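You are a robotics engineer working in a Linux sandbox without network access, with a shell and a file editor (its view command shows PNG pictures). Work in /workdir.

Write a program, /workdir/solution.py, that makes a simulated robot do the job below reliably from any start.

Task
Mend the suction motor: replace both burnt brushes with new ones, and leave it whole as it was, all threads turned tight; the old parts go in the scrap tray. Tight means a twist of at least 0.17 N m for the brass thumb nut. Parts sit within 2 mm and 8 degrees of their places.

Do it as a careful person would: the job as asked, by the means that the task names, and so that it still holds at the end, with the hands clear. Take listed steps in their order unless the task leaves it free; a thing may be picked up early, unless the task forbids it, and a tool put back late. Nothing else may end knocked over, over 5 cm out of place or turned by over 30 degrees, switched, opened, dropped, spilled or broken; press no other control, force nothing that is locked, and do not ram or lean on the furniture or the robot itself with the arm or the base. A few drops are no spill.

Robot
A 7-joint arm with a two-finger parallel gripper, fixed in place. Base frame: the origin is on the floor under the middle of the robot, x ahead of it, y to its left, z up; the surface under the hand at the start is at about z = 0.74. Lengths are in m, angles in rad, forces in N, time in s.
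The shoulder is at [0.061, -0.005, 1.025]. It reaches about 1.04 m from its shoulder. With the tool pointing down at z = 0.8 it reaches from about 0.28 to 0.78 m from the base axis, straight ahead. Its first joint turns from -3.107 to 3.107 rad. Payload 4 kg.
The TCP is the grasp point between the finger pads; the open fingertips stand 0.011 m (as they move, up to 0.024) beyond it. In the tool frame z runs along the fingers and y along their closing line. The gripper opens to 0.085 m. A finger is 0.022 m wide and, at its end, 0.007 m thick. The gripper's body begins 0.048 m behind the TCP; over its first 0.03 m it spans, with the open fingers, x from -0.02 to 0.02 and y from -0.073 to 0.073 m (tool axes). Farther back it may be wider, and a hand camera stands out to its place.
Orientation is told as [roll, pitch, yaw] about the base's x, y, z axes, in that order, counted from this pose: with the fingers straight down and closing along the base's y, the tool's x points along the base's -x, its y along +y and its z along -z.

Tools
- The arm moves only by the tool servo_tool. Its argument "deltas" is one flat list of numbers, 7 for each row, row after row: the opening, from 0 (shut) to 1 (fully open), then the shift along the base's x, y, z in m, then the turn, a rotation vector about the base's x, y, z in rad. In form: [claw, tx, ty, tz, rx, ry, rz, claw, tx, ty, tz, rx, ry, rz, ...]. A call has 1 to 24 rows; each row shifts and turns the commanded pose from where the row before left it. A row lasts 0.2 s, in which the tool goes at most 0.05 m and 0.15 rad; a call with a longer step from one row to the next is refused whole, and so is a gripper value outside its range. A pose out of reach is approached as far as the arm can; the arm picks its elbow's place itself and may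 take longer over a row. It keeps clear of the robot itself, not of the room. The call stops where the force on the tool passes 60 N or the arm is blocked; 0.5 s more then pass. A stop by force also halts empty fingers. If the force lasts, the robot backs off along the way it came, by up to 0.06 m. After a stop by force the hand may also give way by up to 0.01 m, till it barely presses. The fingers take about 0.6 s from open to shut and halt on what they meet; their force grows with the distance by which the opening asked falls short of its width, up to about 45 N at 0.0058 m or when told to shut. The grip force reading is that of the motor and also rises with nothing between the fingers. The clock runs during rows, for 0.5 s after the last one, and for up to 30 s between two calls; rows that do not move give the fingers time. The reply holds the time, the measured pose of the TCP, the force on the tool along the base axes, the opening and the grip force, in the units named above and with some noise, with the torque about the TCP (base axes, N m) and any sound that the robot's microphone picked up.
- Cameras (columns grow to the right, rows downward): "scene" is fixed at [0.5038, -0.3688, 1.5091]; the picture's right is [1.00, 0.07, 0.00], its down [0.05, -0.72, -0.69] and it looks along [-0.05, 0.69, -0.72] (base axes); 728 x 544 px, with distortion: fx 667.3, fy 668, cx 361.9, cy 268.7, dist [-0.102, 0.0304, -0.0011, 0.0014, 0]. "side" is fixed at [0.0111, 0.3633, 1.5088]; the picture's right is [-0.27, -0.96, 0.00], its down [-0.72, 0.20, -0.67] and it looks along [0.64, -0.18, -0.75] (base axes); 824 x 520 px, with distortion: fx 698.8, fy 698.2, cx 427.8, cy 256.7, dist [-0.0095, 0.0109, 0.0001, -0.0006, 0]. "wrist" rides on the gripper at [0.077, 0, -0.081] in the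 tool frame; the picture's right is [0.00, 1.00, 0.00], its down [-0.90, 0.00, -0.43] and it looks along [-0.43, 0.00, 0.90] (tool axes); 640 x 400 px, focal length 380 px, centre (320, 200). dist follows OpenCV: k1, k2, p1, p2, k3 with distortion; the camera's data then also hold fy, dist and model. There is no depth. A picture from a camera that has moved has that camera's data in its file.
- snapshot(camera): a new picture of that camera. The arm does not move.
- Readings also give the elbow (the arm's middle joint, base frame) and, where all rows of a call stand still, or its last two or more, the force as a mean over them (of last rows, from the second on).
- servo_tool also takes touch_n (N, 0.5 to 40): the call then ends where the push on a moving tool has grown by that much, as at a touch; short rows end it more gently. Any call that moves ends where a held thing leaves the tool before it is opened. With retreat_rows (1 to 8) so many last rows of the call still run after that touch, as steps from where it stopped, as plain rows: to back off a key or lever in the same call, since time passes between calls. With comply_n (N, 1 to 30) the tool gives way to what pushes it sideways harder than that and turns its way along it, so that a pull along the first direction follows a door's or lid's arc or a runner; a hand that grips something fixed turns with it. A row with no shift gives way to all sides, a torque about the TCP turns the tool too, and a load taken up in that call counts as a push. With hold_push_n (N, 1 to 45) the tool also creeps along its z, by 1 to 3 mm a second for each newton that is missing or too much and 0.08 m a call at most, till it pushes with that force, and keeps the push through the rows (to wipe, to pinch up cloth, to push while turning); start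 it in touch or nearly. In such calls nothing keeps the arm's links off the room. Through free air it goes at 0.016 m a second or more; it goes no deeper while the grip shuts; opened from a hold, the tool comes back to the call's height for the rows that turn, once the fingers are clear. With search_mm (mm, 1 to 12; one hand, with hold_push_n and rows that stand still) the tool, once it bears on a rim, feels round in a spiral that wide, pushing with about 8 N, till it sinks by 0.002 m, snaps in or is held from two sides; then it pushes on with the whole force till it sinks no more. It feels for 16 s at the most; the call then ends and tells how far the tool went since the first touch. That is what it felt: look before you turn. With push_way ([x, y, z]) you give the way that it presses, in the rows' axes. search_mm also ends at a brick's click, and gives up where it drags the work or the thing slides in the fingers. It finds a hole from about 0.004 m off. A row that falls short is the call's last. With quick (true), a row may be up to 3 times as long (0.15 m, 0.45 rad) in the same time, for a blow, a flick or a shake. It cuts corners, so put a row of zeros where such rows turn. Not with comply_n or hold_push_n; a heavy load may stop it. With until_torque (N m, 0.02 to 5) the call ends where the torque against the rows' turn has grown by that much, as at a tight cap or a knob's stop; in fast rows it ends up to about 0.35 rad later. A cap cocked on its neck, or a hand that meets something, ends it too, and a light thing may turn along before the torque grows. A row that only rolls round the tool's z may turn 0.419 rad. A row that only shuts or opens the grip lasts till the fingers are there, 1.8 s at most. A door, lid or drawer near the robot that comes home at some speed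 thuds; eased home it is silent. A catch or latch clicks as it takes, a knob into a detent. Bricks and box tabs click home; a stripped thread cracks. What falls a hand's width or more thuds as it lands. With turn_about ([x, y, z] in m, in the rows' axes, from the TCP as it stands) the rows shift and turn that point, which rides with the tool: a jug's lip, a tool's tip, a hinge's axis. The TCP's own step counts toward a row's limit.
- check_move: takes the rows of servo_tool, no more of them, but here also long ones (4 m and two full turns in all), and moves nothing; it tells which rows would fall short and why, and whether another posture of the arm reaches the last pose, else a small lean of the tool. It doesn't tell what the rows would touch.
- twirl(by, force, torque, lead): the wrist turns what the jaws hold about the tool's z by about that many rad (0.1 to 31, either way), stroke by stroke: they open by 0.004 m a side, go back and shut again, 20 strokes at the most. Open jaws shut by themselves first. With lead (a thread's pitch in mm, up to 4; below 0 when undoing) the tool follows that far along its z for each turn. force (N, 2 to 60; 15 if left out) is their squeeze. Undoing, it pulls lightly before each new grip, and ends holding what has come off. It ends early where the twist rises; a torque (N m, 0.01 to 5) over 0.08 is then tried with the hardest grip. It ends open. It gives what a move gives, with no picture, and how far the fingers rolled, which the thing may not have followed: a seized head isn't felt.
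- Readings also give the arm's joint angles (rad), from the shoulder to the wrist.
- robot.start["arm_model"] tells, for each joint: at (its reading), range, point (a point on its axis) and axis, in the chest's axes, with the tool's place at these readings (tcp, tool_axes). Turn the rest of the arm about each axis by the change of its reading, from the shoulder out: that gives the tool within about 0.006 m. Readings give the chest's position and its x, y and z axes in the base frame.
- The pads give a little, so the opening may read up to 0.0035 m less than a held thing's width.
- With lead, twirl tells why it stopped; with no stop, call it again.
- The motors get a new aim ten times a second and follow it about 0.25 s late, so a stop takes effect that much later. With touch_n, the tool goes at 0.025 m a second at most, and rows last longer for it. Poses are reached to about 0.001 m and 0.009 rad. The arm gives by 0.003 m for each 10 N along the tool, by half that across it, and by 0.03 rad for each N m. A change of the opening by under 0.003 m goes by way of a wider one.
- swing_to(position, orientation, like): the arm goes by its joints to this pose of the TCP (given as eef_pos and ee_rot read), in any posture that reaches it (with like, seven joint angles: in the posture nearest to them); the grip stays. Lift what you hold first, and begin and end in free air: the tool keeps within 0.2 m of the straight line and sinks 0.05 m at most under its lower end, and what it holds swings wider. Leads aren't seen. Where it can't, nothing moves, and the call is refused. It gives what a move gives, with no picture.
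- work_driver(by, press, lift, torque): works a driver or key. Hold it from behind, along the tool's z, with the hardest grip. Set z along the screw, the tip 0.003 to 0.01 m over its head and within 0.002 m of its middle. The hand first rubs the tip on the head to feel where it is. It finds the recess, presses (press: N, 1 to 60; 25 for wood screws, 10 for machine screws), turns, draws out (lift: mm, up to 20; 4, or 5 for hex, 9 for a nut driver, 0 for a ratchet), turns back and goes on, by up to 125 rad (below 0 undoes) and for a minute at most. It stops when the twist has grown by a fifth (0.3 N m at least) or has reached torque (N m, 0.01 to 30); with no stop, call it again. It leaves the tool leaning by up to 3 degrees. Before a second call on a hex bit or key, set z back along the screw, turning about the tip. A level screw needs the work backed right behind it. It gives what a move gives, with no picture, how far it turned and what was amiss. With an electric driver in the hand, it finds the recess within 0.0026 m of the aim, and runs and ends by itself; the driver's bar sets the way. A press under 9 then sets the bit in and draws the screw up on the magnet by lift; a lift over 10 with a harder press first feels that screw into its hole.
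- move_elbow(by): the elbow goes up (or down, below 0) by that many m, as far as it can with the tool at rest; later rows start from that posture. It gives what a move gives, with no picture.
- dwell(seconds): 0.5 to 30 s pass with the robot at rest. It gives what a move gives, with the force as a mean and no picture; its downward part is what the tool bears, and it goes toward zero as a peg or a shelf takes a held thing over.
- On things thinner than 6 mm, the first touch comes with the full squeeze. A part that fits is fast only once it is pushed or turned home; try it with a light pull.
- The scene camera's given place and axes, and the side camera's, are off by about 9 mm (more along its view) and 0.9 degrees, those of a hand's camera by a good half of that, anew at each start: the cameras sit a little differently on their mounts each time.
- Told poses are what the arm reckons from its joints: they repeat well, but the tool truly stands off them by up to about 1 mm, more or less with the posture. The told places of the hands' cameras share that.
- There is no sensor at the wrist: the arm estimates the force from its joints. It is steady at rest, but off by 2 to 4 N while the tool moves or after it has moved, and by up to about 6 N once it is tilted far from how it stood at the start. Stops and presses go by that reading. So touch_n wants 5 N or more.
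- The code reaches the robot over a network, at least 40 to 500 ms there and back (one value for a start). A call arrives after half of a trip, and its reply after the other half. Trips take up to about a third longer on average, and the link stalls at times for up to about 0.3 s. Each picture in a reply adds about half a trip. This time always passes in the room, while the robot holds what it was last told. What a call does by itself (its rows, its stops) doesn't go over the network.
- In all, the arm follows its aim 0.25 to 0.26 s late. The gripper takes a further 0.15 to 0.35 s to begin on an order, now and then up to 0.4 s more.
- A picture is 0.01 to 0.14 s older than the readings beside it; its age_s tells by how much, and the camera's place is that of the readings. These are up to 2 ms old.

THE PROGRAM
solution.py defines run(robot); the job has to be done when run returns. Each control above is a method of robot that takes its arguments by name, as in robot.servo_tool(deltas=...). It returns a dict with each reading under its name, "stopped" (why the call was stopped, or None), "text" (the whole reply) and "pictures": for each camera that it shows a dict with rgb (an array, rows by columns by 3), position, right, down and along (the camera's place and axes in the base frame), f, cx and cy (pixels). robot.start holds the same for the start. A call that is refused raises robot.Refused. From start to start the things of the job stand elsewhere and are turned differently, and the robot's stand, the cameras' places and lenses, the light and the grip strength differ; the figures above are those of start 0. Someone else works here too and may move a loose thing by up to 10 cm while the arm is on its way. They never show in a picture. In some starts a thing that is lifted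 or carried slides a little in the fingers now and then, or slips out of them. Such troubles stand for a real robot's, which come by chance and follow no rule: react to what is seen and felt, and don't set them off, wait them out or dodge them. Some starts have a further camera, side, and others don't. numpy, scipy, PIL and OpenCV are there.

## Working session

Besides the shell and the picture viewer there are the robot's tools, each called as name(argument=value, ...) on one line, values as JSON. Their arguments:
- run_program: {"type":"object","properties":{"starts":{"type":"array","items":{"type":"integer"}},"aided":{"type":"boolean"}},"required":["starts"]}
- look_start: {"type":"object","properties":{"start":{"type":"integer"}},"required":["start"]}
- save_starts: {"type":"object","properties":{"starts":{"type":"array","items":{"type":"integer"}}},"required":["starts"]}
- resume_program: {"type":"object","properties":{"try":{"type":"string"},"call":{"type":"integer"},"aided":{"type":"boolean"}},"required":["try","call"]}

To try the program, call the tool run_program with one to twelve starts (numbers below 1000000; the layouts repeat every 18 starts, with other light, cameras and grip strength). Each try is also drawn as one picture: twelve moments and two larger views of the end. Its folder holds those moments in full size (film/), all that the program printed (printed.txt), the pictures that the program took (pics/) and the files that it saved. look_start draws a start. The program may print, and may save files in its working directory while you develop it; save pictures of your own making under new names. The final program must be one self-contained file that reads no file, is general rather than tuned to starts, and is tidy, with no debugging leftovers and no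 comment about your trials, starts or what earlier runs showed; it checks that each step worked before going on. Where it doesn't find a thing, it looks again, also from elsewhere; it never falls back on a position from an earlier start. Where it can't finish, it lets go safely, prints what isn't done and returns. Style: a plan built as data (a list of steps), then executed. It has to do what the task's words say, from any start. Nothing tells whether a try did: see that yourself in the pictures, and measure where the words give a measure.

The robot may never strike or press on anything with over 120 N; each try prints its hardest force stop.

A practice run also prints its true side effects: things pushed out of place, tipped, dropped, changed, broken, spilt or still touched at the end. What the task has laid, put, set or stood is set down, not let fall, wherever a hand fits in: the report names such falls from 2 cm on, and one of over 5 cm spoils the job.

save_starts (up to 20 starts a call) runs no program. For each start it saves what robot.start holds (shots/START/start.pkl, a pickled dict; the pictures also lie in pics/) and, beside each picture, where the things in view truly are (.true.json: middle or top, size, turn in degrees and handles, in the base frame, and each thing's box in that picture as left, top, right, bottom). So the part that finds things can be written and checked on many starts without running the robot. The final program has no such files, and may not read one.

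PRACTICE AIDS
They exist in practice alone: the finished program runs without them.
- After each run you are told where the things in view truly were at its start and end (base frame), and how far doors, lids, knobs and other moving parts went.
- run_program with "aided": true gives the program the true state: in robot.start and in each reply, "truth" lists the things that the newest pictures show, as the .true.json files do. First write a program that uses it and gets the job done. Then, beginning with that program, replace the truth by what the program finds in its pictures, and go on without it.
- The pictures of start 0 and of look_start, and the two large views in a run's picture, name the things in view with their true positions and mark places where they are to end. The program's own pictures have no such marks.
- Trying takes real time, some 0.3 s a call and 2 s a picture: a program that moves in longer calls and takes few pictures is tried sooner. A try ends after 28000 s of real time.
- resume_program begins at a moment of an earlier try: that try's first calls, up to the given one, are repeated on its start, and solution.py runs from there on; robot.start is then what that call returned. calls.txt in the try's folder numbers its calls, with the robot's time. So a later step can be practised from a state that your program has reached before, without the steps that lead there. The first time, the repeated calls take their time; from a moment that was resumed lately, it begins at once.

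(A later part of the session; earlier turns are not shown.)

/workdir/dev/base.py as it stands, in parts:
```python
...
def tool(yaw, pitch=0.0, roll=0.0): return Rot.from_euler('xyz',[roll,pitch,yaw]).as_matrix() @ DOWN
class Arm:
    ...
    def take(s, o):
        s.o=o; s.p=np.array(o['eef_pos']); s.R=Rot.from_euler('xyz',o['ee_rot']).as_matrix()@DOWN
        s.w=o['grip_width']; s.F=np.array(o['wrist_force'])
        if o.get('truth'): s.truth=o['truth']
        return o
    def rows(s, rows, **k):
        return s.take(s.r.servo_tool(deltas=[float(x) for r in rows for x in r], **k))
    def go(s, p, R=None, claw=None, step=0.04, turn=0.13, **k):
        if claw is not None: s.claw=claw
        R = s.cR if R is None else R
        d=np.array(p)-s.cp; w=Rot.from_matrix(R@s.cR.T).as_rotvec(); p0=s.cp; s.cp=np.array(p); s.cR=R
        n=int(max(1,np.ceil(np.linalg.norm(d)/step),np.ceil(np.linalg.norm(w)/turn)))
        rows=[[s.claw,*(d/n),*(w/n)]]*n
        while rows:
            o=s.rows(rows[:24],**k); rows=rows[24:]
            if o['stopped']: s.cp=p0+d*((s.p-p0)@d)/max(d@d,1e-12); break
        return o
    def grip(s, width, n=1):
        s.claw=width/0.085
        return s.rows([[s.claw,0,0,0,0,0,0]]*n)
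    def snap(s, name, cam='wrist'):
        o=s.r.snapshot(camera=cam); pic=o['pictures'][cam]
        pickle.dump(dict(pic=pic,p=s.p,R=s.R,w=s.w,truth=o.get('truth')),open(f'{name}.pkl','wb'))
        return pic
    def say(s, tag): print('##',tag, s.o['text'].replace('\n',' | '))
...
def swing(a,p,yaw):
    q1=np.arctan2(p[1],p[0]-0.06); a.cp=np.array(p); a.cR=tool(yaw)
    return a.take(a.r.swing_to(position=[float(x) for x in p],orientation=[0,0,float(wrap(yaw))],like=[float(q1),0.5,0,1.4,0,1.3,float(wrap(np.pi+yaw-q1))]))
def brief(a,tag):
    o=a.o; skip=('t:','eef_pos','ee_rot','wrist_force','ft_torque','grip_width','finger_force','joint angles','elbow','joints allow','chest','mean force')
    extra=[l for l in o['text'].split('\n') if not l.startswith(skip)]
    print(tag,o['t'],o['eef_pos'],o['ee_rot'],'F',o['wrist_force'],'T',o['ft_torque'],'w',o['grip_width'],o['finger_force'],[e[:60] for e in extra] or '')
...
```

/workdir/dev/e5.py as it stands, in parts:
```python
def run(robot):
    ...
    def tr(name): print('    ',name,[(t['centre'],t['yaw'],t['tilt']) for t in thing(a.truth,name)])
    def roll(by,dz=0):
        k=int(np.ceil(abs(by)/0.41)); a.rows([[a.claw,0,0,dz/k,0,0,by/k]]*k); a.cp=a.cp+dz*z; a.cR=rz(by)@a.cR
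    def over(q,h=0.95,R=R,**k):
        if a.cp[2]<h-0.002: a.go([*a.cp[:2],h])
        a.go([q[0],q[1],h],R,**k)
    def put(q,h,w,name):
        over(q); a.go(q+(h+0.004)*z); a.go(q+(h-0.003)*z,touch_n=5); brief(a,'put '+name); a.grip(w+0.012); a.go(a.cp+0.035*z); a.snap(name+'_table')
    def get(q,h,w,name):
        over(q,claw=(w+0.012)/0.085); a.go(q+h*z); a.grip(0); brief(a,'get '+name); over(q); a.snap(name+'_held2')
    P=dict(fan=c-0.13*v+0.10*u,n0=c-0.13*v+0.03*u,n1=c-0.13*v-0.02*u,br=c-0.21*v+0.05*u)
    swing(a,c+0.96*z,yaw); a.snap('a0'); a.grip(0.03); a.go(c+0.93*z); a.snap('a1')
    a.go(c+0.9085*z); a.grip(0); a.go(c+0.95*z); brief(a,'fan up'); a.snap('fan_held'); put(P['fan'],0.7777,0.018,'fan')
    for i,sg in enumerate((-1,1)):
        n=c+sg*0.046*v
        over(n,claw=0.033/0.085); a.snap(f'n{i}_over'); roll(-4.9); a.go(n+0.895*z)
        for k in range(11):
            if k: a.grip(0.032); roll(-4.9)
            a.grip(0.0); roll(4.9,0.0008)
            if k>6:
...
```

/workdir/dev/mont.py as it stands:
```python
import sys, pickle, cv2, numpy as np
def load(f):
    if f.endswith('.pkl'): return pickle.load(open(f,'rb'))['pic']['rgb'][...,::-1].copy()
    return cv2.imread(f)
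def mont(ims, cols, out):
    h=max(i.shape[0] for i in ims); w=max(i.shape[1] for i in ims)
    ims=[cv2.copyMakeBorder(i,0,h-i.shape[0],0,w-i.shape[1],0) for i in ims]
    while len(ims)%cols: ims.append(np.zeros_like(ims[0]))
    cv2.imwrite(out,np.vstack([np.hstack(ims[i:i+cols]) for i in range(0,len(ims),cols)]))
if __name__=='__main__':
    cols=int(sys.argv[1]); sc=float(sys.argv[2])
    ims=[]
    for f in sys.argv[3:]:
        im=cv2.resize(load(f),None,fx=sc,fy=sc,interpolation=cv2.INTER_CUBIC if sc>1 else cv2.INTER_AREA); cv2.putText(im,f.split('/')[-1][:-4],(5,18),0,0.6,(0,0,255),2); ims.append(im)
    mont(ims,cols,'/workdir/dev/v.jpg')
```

```bash
cd /workdir; head -10 $(ls -d runs/*|tail -1)/printed.txt | cut -c1-170
```

```text
fan up 7.8 [0.5357, 0.2385, 0.9507] [0.0, -0.001, -0.782] F [-2.7, -0.1, 0.1] T [-0.03, -0.4, -0.01] w 0.018 45.0 ['heard: pop']
put fan 12.3 [0.514, 0.0756, 0.7779] [0.0, -0.001, -0.782] F [-2.0, 1.1, 1.1] T [-0.15, -0.17, 0.03] w 0.018 44.6 ['stopped in row 1: the force on the tool changed by as 
turn 110.5 [0.5039, 0.2048, 0.9059] [-0.001, 0.002, -0.784] F [-4.2, -3.0, -0.4] T [0.02, -0.02, 0.0] w 0.0228 44.4 
pull 111.5 [0.5031, 0.2062, 0.9128] [0.002, 0.0, -0.784] F [-1.4, -1.3, 0.1] T [0.18, -0.18, 0.05] w 0.0228 45.2 
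put n0 116.7 [0.465, 0.1249, 0.7824] [0.0, 0.002, -0.784] F [-1.7, -0.2, -0.9] T [0.17, -0.32, 0.01] w 0.0228 44.3 ['stopped in row 1: the force on the tool changed by as
turn 217.0 [0.5678, 0.2707, 0.9047] [-0.002, -0.002, -0.784] F [-2.7, 1.2, -2.1] T [-0.03, -0.28, -0.15] w 0.0228 44.8 
pull 217.9 [0.5681, 0.2707, 0.9125] [-0.002, -0.002, -0.789] F [-2.4, 0.6, -2.1] T [-0.08, -0.32, -0.08] w 0.0228 44.5 
put n1 223.6 [0.4285, 0.1608, 0.7818] [-0.003, 0.0, -0.787] F [-1.2, 0.1, -0.2] T [0.03, -0.12, -0.01] w 0.0228 44.5 ['stopped in row 1: the force on the tool changed by 
br grip 232.2 [0.5354, 0.2379, 0.8826] [-0.002, 0.002, -0.787] F [-1.4, -0.5, 0.5] T [0.06, -0.14, 0.07] w 0.0269 44.7 
br up 234.6 [0.5352, 0.2382, 0.9252] [0.0, 0.002, -0.789] F [-1.7, 0.2, -0.3] T [0.07, -0.22, 0.03] w 0.0269 44.8 
```

```bash
cd /workdir; python3 dev/mont.py 3 1 runs/007_start0/{a0,fan_held,n0_over,n0_held,br_over2,br_held,open1,old1_held,bare1}.pkl; python3 - <<'EOF'
import sys; sys.path.insert(0,'dev')
from mont import *
ims=[]
for n in ('bare_s0','bare_s1','bare_s2','bare_s3'):
    im=load(f'runs/007_start0/{n}.pkl')[::-1,::-1][80:340,170:470]
    ims.append(cv2.resize(im,None,fx=2.6,fy=2.6,interpolation=cv2.INTER_CUBIC))
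mont(ims,2,'dev/v2.jpg')
EOF
```

```text
(no output)
```

View /workdir/dev/v.jpg

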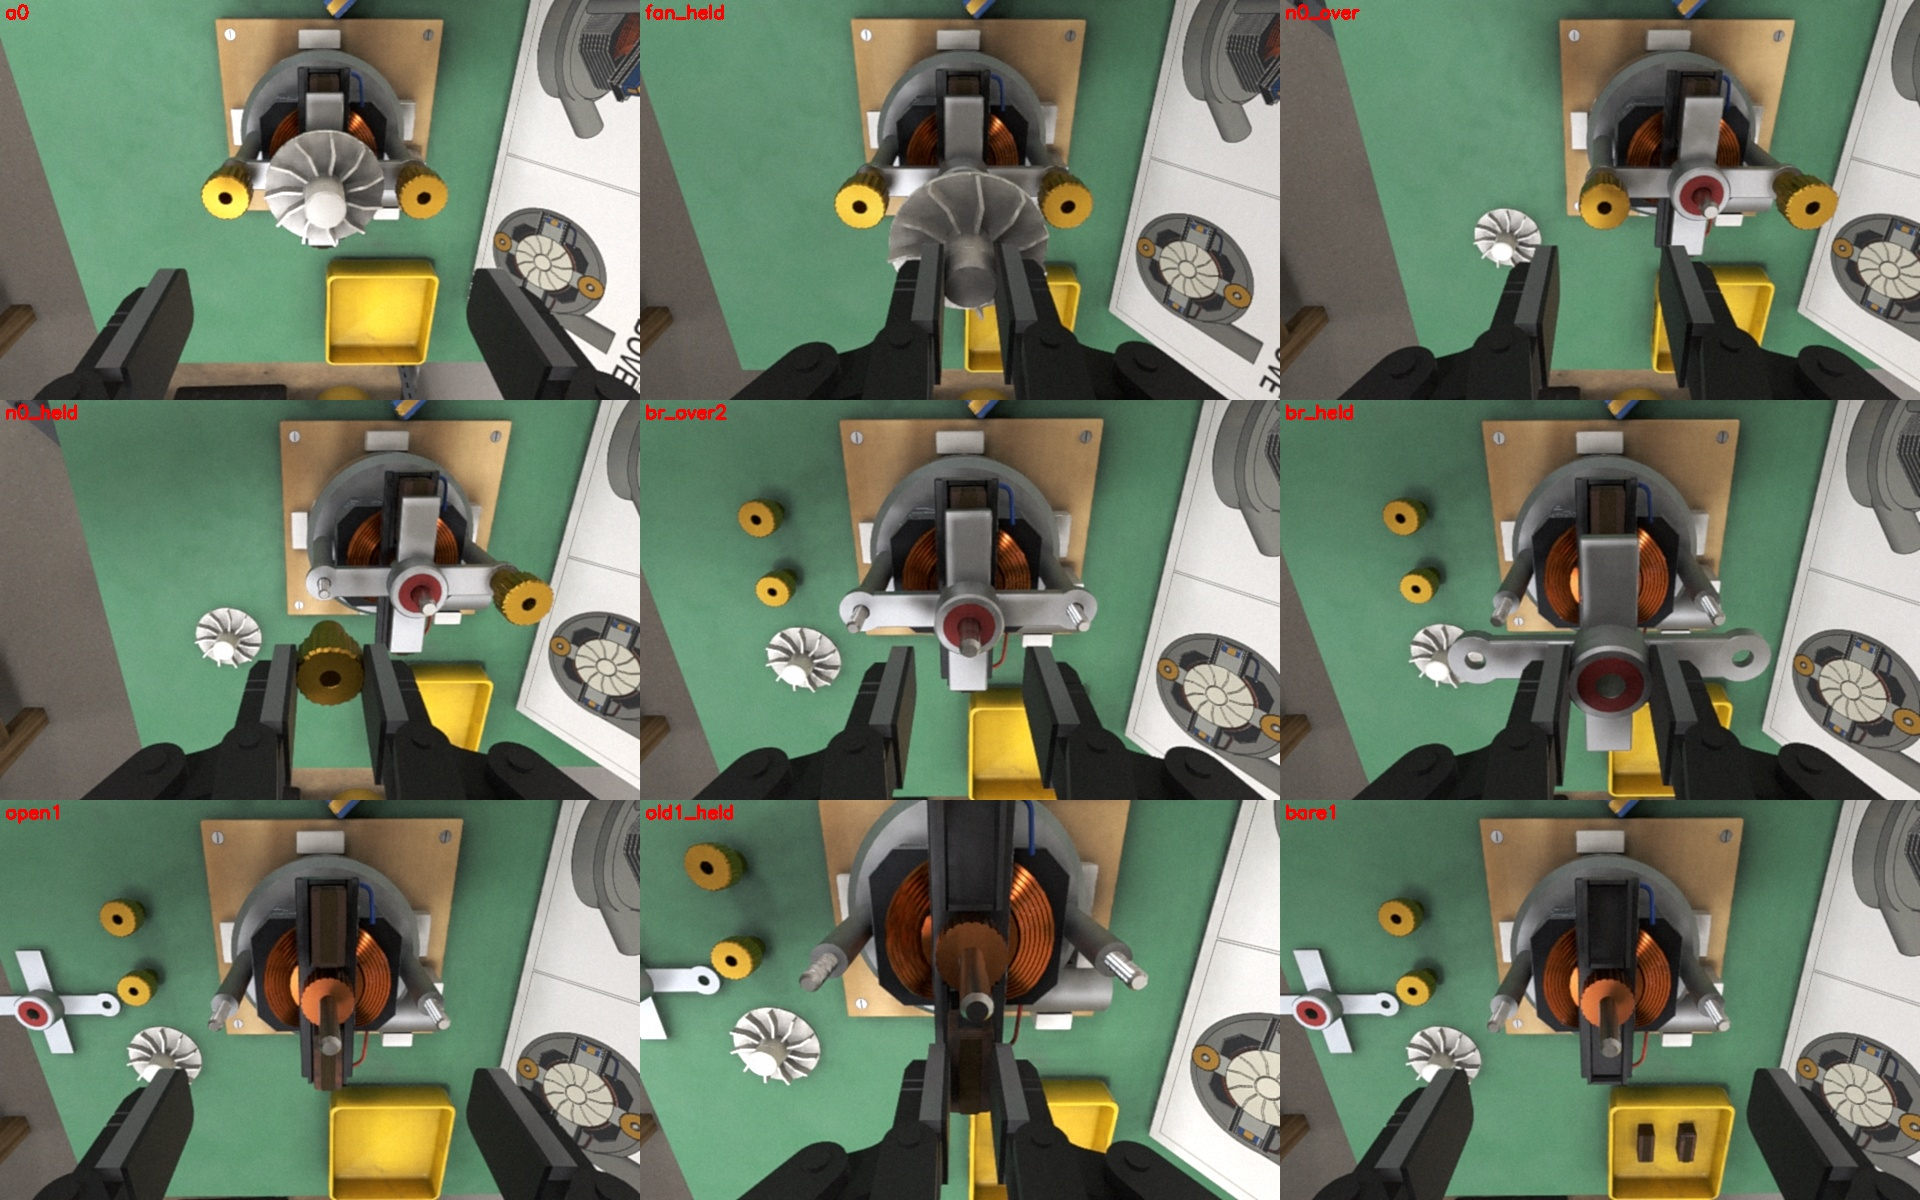

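View /workdir/dev/v2.jpg

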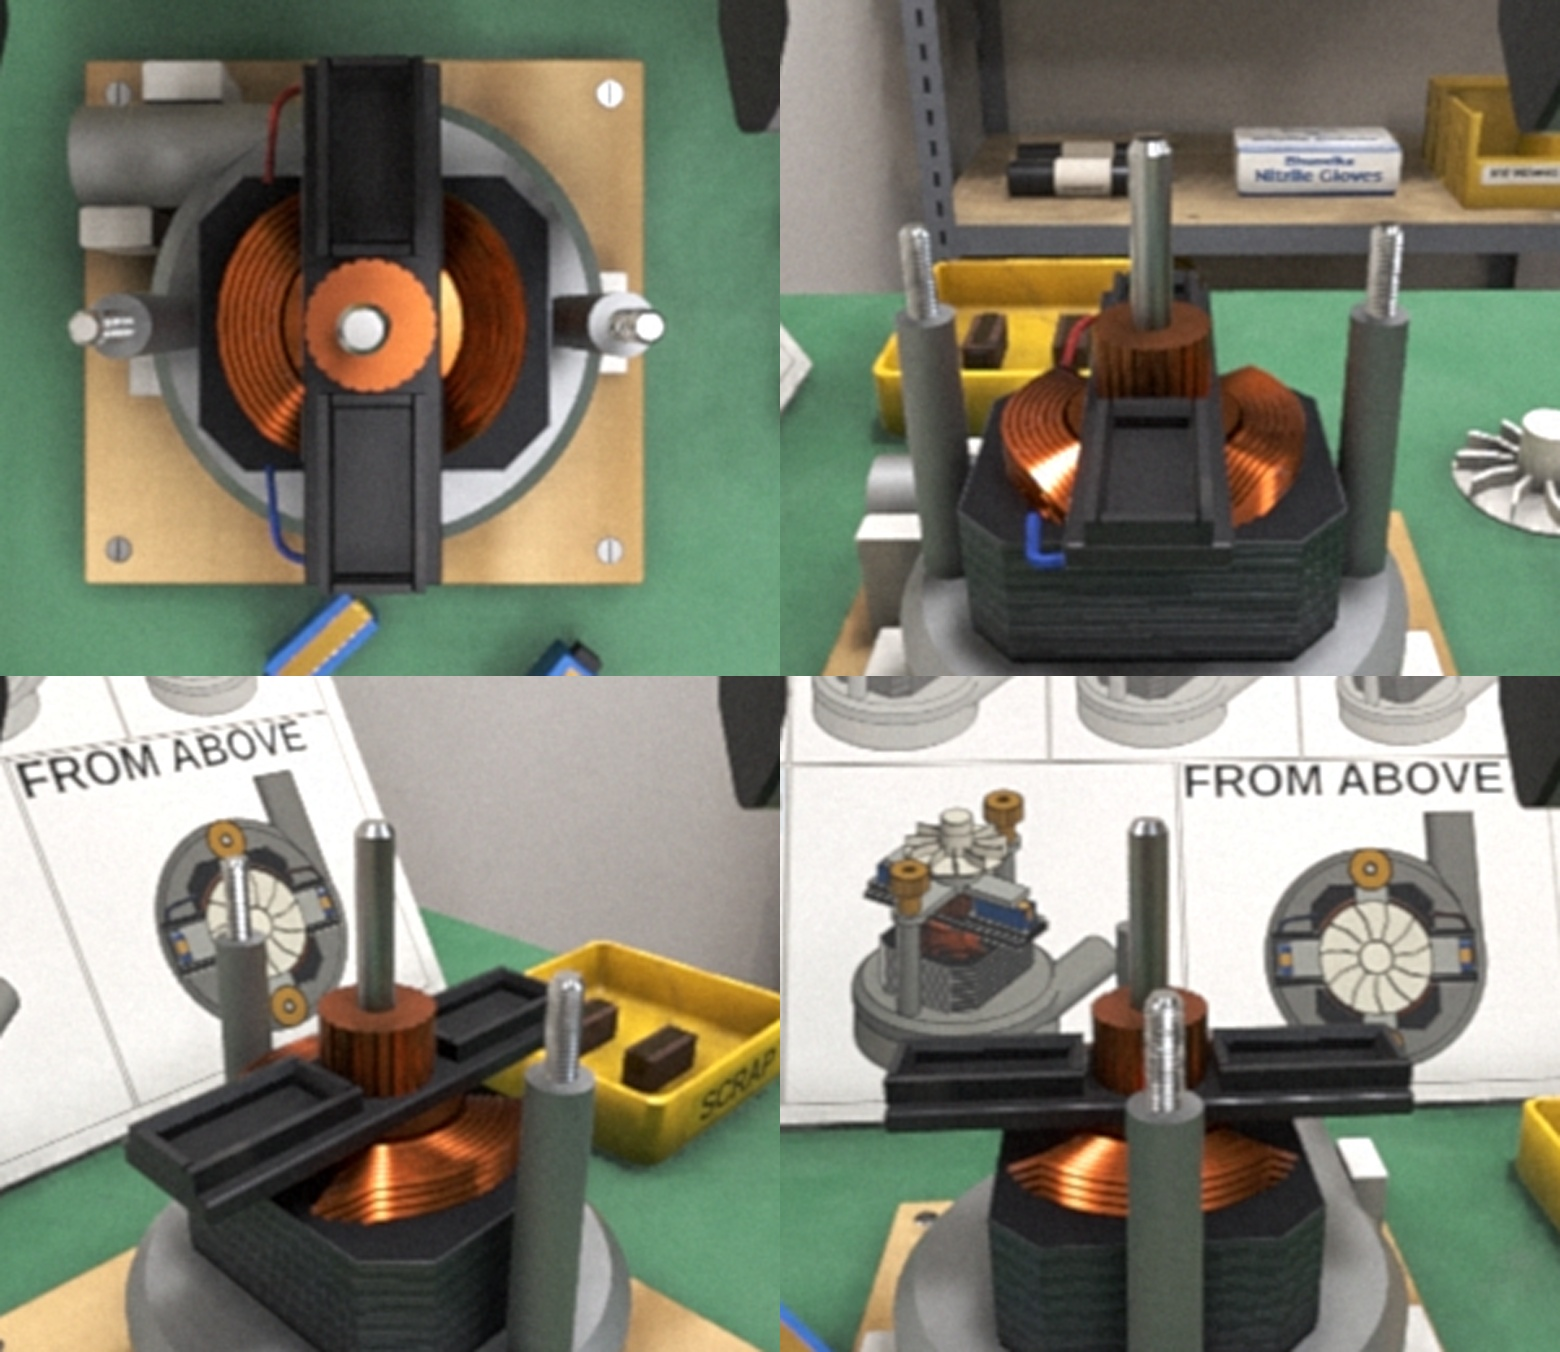

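```bash
cd /workdir; python3 - <<'EOF'
s=open('dev/e5.py').read()
s=s[:s.index("    swing(a,c+0.96*z,yaw); a.snap('a0')")]
s+='''    def scan(q,top,seat,offs,name):
        out=[]
        for du,dv in offs:
            p=q+0.001*(du*u+dv*v); a.go(p+(top+0.002)*z); e=(a.p-q)*1000
            o=a.go(p+seat*z,touch_n=6); out.append(f"({e@u:.1f},{e@v:.1f}):{(a.p[2]-seat)*1000:.1f}{'s' if o['stopped'] else ''}{'H' if 'heard' in o['text'] else ''}"); a.go(p+(top+0.002)*z)
        print(name,' '.join(out))
    c=c+np.array([0.0002,0.0001,0])
    for i,(q,by,sg) in enumerate((((0.425,0.28,0),-85,-1),((0.483,0.317,0),-92,1))):
        q=np.array(q); Q=tool(np.radians(by))
        over(q,R=Q,claw=0.03/0.085); a.go(q+0.82*z); a.snap(f'new{i}_over'); o=a.go(q+0.7715*z,touch_n=8); a.grip(0); brief(a,'new grip'); a.go(q+0.8*z); a.snap(f'new{i}_up')
        b=c+sg*0.0313*u
        over(b,0.94); a.snap(f'new{i}_held'); a.go(b+0.885*z); a.snap(f'new{i}_held2'); tr('blue carbon brush')
        if i==0: scan(b,0.872,0.8665,[(0,-2),(0,-1.3),(0,-.7),(0,0),(0,.7),(0,1.3),(0,2),(-2,0),(-1.3,0),(-.7,0),(.7,0),(1.3,0)],'brush')
        a.go(b+0.876*z); a.go(b+0.8625*z,touch_n=12); brief(a,'new in'); a.snap(f'new{i}_in'); assert a.p[2]<0.8675
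        a.grip(0.026); a.go(b+0.92*z); a.snap(f'new{i}_done'); tr('blue carbon brush')
    get(P['br'],0.7718,0.027,'br'); over(c,0.94); a.go(c+0.925*z); a.snap('br_held3'); tr('end bracket')
    scan(c,0.919,0.913,[(0,-3),(0,-2),(0,-1),(0,1),(0,2),(0,3)],'bracket')
    a.go(c+0.922*z); a.go(c+0.88*z,touch_n=10); brief(a,'br in'); assert a.p[2]<0.8845
    a.snap('br_in'); a.grip(0.038); a.go(c+0.93*z); a.snap('br_done'); tr('end bracket')
    n=c-0.046*v
    get(P['n0'],0.779,0.023,'n0'); over(n); a.go(n+0.925*z); a.snap('n0_held3')
    scan(n,0.911,0.903,[(0,-3),(0,-2),(0,-1),(0,1),(0,2),(0,3)],'nut')
    a.go(n+0.914*z); a.go(n+0.897*z,touch_n=6); brief(a,'nut on'); a.snap('n0_on'); tr('brass thumb nut')
    a.go(a.cp-0.001*z)
    for k in range(6):
        if k: a.grip(0.032); roll(4.9); a.grip(0)
        roll(-4.9,-0.0008); brief(a,'turn')
    a.snap('n0_turned'); tr('brass thumb nut')
    a.grip(0.032); roll(3.5)
    for k in range(2):
        a.take(robot.twirl(by=15,force=30,torque=0.25,lead=1.0)); brief(a,'twirl'); print(a.o['stopped'],a.o['text'][-300:]); a.snap('n0_tight'); tr('brass thumb nut')
'''
open('dev/e6.py','w').write(s)
EOF
cat dev/base.py dev/e6.py > solution.py
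```

```text
(no output)
```

resume_program(try="007_start0", call=181, aided=true)

```text
start 0: the program crashed; ended at 354 s after 51 calls; force stops 0; side effects: mo brush0 is still touched; picture: runs/008_start0/film.png
truly, at the start (base frame, m): blue carbon brush middle [0.425, 0.28, 0.748], turned 95.0 degrees; blue carbon brush middle [0.483, 0.317, 0.748], turned -92.0 degrees; end bracket middle [0.535, 0.238, 0.86], turned -45.0 degrees; brass thumb nut middle [0.568, 0.271, 0.869], turned -45.0 degrees; brass thumb nut middle [0.503, 0.206, 0.869], turned -45.0 degrees; white cooling fan middle [0.535, 0.238, 0.883], turned -45.0 degrees; burnt brush middle [0.558, 0.215, 0.842], turned -45.0 degrees; burnt brush middle [0.512, 0.261, 0.842], turned 135.0 degrees; scrap top [0.705, 0.147, 0.744], turned -45.0 degrees; suction motor middle [0.542, 0.245, 0.818], turned -45.0 degrees
truly, at the end (base frame, m): blue carbon brush middle [0.515, 0.262, 0.847], turned 135.0 degrees; blue carbon brush middle [0.483, 0.317, 0.748], turned -92.0 degrees; end bracket middle [0.423, 0.054, 0.749], turned -45.0 degrees; brass thumb nut middle [0.431, 0.161, 0.754], turned 40.0 degrees; brass thumb nut middle [0.465, 0.126, 0.754], turned 39.0 degrees; white cooling fan middle [0.515, 0.076, 0.752], turned -45.0 degrees; burnt brush middle [0.718, 0.16, 0.752], turned -45.0 degrees; burnt brush middle [0.693, 0.134, 0.752], turned 135.0 degrees; scrap top [0.705, 0.147, 0.744], turned -45.0 degrees; suction motor middle [0.543, 0.245, 0.818], turned -45.0 degrees; motor leaflet middle [0.686, 0.429, 0.873], turned -45.0 degrees; scrap tray middle [0.705, 0.147, 0.754], turned -45.0 degrees; valet caddy middle [0.249, 0.518, 0.756], turned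 -45.0 degrees
new grip 314.6 [0.4254, 0.2802, 0.7711] [-0.003, 0.003, -1.482] F [0.4, -1.6, -1.0] T [0.25, -0.02, 0.05] w 0.0139 45.4 
     blue carbon brush [([0.515, 0.261, 0.862], 135.0, 0), ([0.483, 0.317, 0.748], -92.0, 0)]
brush (-0.0,-0.6):-0.2 (-0.3,-1.1):-0.3 (-0.2,0.4):0.1 (-0.2,1.1):1.4 (-0.2,1.5):3.1 (-0.3,1.8):3.3s (-0.1,2.8):3.2s (-1.9,0.8):3.3s (-2.0,0.8):3.3s (-1.3,0.9):1.1 (0.4,0.6):-0.1 (0.5,0.4):3.3s
new in 354.0 [0.5141, 0.2615, 0.8699] [0.0, 0.004, -0.789] F [-1.7, -1.4, -0.5] T [0.19, -0.12, 0.03] w 0.0139 44.5 ['stopped in row 1: the force on the tool changed by as much a']
Traceback (most recent call last):
  File "solution.py", line 80, in run
    a.go(b+0.876*z); a.go(b+0.8625*z,touch_n=12); brief(a,'new in'); a.snap(f'new{i}_in'); assert a.p[2]<0.8675
                                                                                                  ^^^^^^^^^^^^^
AssertionError
```

```bash
cd /workdir; head -20 $(ls -d runs/*|tail -1)/printed.txt | cut -c1-250
```

```text
new grip 314.6 [0.4254, 0.2802, 0.7711] [-0.003, 0.003, -1.482] F [0.4, -1.6, -1.0] T [0.25, -0.02, 0.05] w 0.0139 45.4 
     blue carbon brush [([0.515, 0.261, 0.862], 135.0, 0), ([0.483, 0.317, 0.748], -92.0, 0)]
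brush (-0.0,-0.6):-0.2 (-0.3,-1.1):-0.3 (-0.2,0.4):0.1 (-0.2,1.1):1.4 (-0.2,1.5):3.1 (-0.3,1.8):3.3s (-0.1,2.8):3.2s (-1.9,0.8):3.3s (-2.0,0.8):3.3s (-1.3,0.9):1.1 (0.4,0.6):-0.1 (0.5,0.4):3.3s
new in 354.0 [0.5141, 0.2615, 0.8699] [0.0, 0.004, -0.789] F [-1.7, -1.4, -0.5] T [0.19, -0.12, 0.03] w 0.0139 44.5 ['stopped in row 1: the force on the tool changed by as much a']
Traceback (most recent call last):
  File "solution.py", line 80, in run
    a.go(b+0.876*z); a.go(b+0.8625*z,touch_n=12); brief(a,'new in'); a.snap(f'new{i}_in'); assert a.p[2]<0.8675
                                                                                                  ^^^^^^^^^^^^^
AssertionError
```

```bash
cd /workdir; python3 - <<'EOF'
s=open('dev/base.py').read()
s=s.replace("if o['stopped']: s.cp=p0+d*((s.p-p0)@d)/max(d@d,1e-12); break\n","""if o['stopped']: s.cp=s.p.copy(); s.n=1; break
        if not o['stopped'] and not k:
            s.n+=1; s.cp=s.cp+(s.p-s.cp)/min(s.n,6); s.cR=Rot.from_rotvec(Rot.from_matrix(s.R@s.cR.T).as_rotvec()/6).as_matrix()@s.cR
""")
open('dev/base.py','w').write(s)
s=open('dev/e6.py').read()
s=s.replace("if i==0: scan(b","if i==5: scan(b").replace("b=c+sg*0.0313*u","b=c+sg*0.0316*u")
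s=s.replace("a.go(b+0.876*z); a.go(b+0.8625*z,touch_n=12); brief(a,'new in');","""a.go(b+0.876*z); a.go(b+0.8625*z,touch_n=12); brief(a,'new in')
        if a.p[2]>0.8675: a.rows([[0]*7]*2,hold_push_n=8,search_mm=3); a.say('search'); a.cp=a.p.copy()
       """)
open('dev/e6.py','w').write(s)
EOF
cat dev/base.py dev/e6.py > solution.py; python3 -m py_compile solution.py
```

```text
(no output)
```

resume_program(try="007_start0", call=181, aided=true)

```text
start 0: the program ran to its end; ended at 534 s after 131 calls; force stops 0; side effects: none; picture: runs/009_start0/film.png
truly, at the start (base frame, m): blue carbon brush middle [0.425, 0.28, 0.748], turned 95.0 degrees; blue carbon brush middle [0.483, 0.317, 0.748], turned -92.0 degrees; end bracket middle [0.535, 0.238, 0.86], turned -45.0 degrees; brass thumb nut middle [0.568, 0.271, 0.869], turned -45.0 degrees; brass thumb nut middle [0.503, 0.206, 0.869], turned -45.0 degrees; white cooling fan middle [0.535, 0.238, 0.883], turned -45.0 degrees; burnt brush middle [0.558, 0.215, 0.842], turned -45.0 degrees; burnt brush middle [0.512, 0.261, 0.842], turned 135.0 degrees; scrap top [0.705, 0.147, 0.744], turned -45.0 degrees; suction motor middle [0.542, 0.245, 0.818], turned -45.0 degrees
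truly, at the end (base frame, m): blue carbon brush middle [0.514, 0.261, 0.842], turned 135.0 degrees; blue carbon brush middle [0.557, 0.216, 0.842], turned -45.0 degrees; end bracket middle [0.535, 0.238, 0.86], turned -45.0 degrees; brass thumb nut middle [0.431, 0.161, 0.754], turned 40.0 degrees; brass thumb nut middle [0.503, 0.206, 0.869], turned 14.0 degrees; white cooling fan middle [0.515, 0.076, 0.752], turned -45.0 degrees; burnt brush middle [0.718, 0.16, 0.752], turned -45.0 degrees; burnt brush middle [0.693, 0.134, 0.752], turned 135.0 degrees; scrap top [0.705, 0.147, 0.744], turned -45.0 degrees; suction motor middle [0.542, 0.245, 0.818], turned -45.0 degrees; scrap tray middle [0.705, 0.147, 0.754], turned -45.0 degrees; motor leaflet middle [0.686, 0.429, 0.873], turned -45.0 degrees; valet caddy middle [0.249, 0.518, 0.756], turned -45.0 degrees
.11] w 0.0228 45.0 
nut (-0.1,-3.0):5.4s (-0.1,-1.7):-0.2 (0.5,-1.2):0.1 (-0.2,1.4):3.6s (0.5,2.5):5.4s (0.1,2.4):5.6s
nut on 406.0 [0.5028, 0.2052, 0.9005] [-0.001, 0.0, -0.789] F [-3.1, -1.7, 0.3] T [0.15, -0.39, 0.16] w 0.0228 44.7 ['stopped in row 1: the force on the tool changed by as much a']
     brass thumb nut [([0.431, 0.161, 0.754], 40.0, 0), ([0.503, 0.206, 0.875], 38.0, 0)]
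turn 411.9 [0.5027, 0.2054, 0.9001] [-0.005, -0.003, 0.599] F [-4.9, -5.4, 3.9] T [0.28, -0.41, 0.0] w 0.0228 45.0 
turn 423.8 [0.5032, 0.205, 0.8983] [-0.002, -0.004, 0.592] F [-4.3, -4.9, -0.6] T [0.26, 0.3, -0.15] w 0.0224 44.4 
turn 436.0 [0.503, 0.2049, 0.8965] [-0.004, -0.002, 0.59] F [-5.5, -3.8, -0.6] T [0.08, 0.05, 0.12] w 0.0228 44.3 
turn 448.4 [0.5026, 0.2051, 0.8956] [-0.004, -0.005, 0.585] F [-7.6, -3.9, -0.9] T [-0.07, -0.17, 0.0] w 0.0224 45.0 
turn 460.9 [0.503, 0.2051, 0.8941] [-0.001, -0.005, 0.59] F [-5.9, -3.1, -0.9] T [-0.06, 0.01, 0.09] w 0.0228 44.4 
turn 473.0 [0.5035, 0.2052, 0.893] [0.0, -0.005, 0.588] F [-4.4, -4.2, -0.1] T [0.03, 0.03, -0.04] w 0.0228 45.0 
     brass thumb nut [([0.431, 0.161, 0.754], 40.0, 0), ([0.504, 0.206, 0.871], 150.0, 0)]
twirl 522.1 [0.5024, 0.2054, 0.8912] [0.003, -0.009, 2.679] F [-2.1, -0.1, -0.8] T [0.01, -0.23, 0.06] w 0.034 0.1 ['fingers rolled: 8.465', 'strokes: 5', 'stopped: the twist at the wrist rose to the torque asked for']
the twist at the wrist rose to the torque asked for 0.1
joint angles: [0.592, 0.583, 0.253, 1.595, -0.171, 0.995, -0.745]
elbow: [0.2569, 0.1253, 1.3751]
chest position: [0.0001, 0.0001, 1.0247]
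chest axes: [[1.0, 0.0, 0.0], [0.0, 1.0, 0.0], [0.0, 0.0, 1.0]]
fingers rolled: 8.465
strokes: 5
stopped: the twist at the wrist rose to the torque asked for
     brass thumb nut [([0.431, 0.161, 0.754], 40.0, 0), ([0.503, 0.206, 0.869], 18.0, 0)]
twirl 533.8 [0.5024, 0.2054, 0.8908] [0.004, -0.009, 2.608] F [-1.0, -1.6, -0.6] T [0.19, -0.11, 0.08] w 0.034 0.0 ['fingers rolled: 0.035', 'strokes: 2', 'stopped: the twist at the wrist rose to the torque asked for']
the twist at the wrist rose to the torque asked for : 0.0
joint angles: [0.6, 0.583, 0.269, 1.597, -0.182, 0.993, -0.806]
elbow: [0.2558, 0.1272, 1.3751]
chest position: [0.0001, 0.0001, 1.0247]
chest axes: [[1.0, 0.0, 0.0], [0.0, 1.0, 0.0], [0.0, 0.0, 1.0]]
fingers rolled: 0.035
strokes: 2
stopped: the twist at the wrist rose to the torque asked for
     brass thumb nut [([0.431, 0.161, 0.754], 40.0, 0), ([0.503, 0.206, 0.869], 14.0, 0)]
```

```bash
cd /workdir; head -21 $(ls -d runs/*|tail -1)/printed.txt | cut -c1-200
```

```text
new grip 314.9 [0.4252, 0.2799, 0.7718] [-0.005, 0.0, -1.477] F [-0.2, -1.5, -2.4] T [0.23, -0.15, 0.06] w 0.0139 45.4 
     blue carbon brush [([0.514, 0.261, 0.862], 135.0, 1), ([0.483, 0.317, 0.748], -92.0, 0)]
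new in 322.6 [0.513, 0.2601, 0.8655] [0.001, 0.002, -0.789] F [-3.2, -0.5, 1.3] T [0.04, -0.45, 0.0] w 0.0139 44.9 ['stopped in row 1: the force on the tool changed by as much a']
     blue carbon brush [([0.514, 0.261, 0.842], 135.0, 0), ([0.483, 0.317, 0.748], -92.0, 0)]
new grip 332.9 [0.483, 0.3175, 0.7726] [0.0, 0.002, -1.603] F [-1.2, 1.5, 1.5] T [-0.14, 0.0, -0.02] w 0.0139 44.8 
     blue carbon brush [([0.514, 0.261, 0.842], 135.0, 0), ([0.559, 0.216, 0.86], -45.0, 0)]
new in 340.7 [0.557, 0.217, 0.8665] [0.0, 0.002, -0.787] F [-1.6, -1.6, 1.4] T [0.27, 0.04, -0.07] w 0.0139 44.4 ['stopped in row 1: the force on the tool changed by as much a']
     blue carbon brush [([0.514, 0.261, 0.842], 135.0, 0), ([0.558, 0.217, 0.842], -45.0, 0)]
get br 348.9 [0.4221, 0.0543, 0.7715] [-0.001, -0.004, -0.787] F [-2.3, -0.8, -1.0] T [0.07, -0.36, 0.06] w 0.0265 45.0 
     end bracket [([0.536, 0.238, 0.903], -44.0, 0)]
bracket (0.1,-2.5):1.6 (-0.1,-1.6):0.2 (0.4,-0.5):-0.3 (0.0,1.0):1.5 (-0.3,2.3):3.8s (-0.1,3.0):5.1s
br in 374.4 [0.5358, 0.2385, 0.8822] [0.0, 0.0, -0.78] F [-1.7, -2.5, 2.3] T [0.33, 0.02, 0.04] w 0.0265 44.8 
     end bracket [([0.536, 0.239, 0.86], -44.0, 0)]
get n0 382.4 [0.4647, 0.1251, 0.7786] [-0.002, 0.0, -0.787] F [-1.6, -1.5, 1.2] T [0.21, -0.26, 0.11] w 0.0228 45.0 
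nut (-0.1,-3.0):5.4s (-0.1,-1.7):-0.2 (0.5,-1.2):0.1 (-0.2,1.4):3.6s (0.5,2.5):5.4s (0.1,2.4):5.6s
nut on 406.0 [0.5028, 0.2052, 0.9005] [-0.001, 0.0, -0.789] F [-3.1, -1.7, 0.3] T [0.15, -0.39, 0.16] w 0.0228 44.7 ['stopped in row 1: the force on the tool changed by as much a']
     brass thumb nut [([0.431, 0.161, 0.754], 40.0, 0), ([0.503, 0.206, 0.875], 38.0, 0)]
turn 411.9 [0.5027, 0.2054, 0.9001] [-0.005, -0.003, 0.599] F [-4.9, -5.4, 3.9] T [0.28, -0.41, 0.0] w 0.0228 45.0 
turn 423.8 [0.5032, 0.205, 0.8983] [-0.002, -0.004, 0.592] F [-4.3, -4.9, -0.6] T [0.26, 0.3, -0.15] w 0.0224 44.4 
turn 436.0 [0.503, 0.2049, 0.8965] [-0.004, -0.002, 0.59] F [-5.5, -3.8, -0.6] T [0.08, 0.05, 0.12] w 0.0228 44.3 
turn 448.4 [0.5026, 0.2051, 0.8956] [-0.004, -0.005, 0.585] F [-7.6, -3.9, -0.9] T [-0.07, -0.17, 0.0] w 0.0224 45.0 
```

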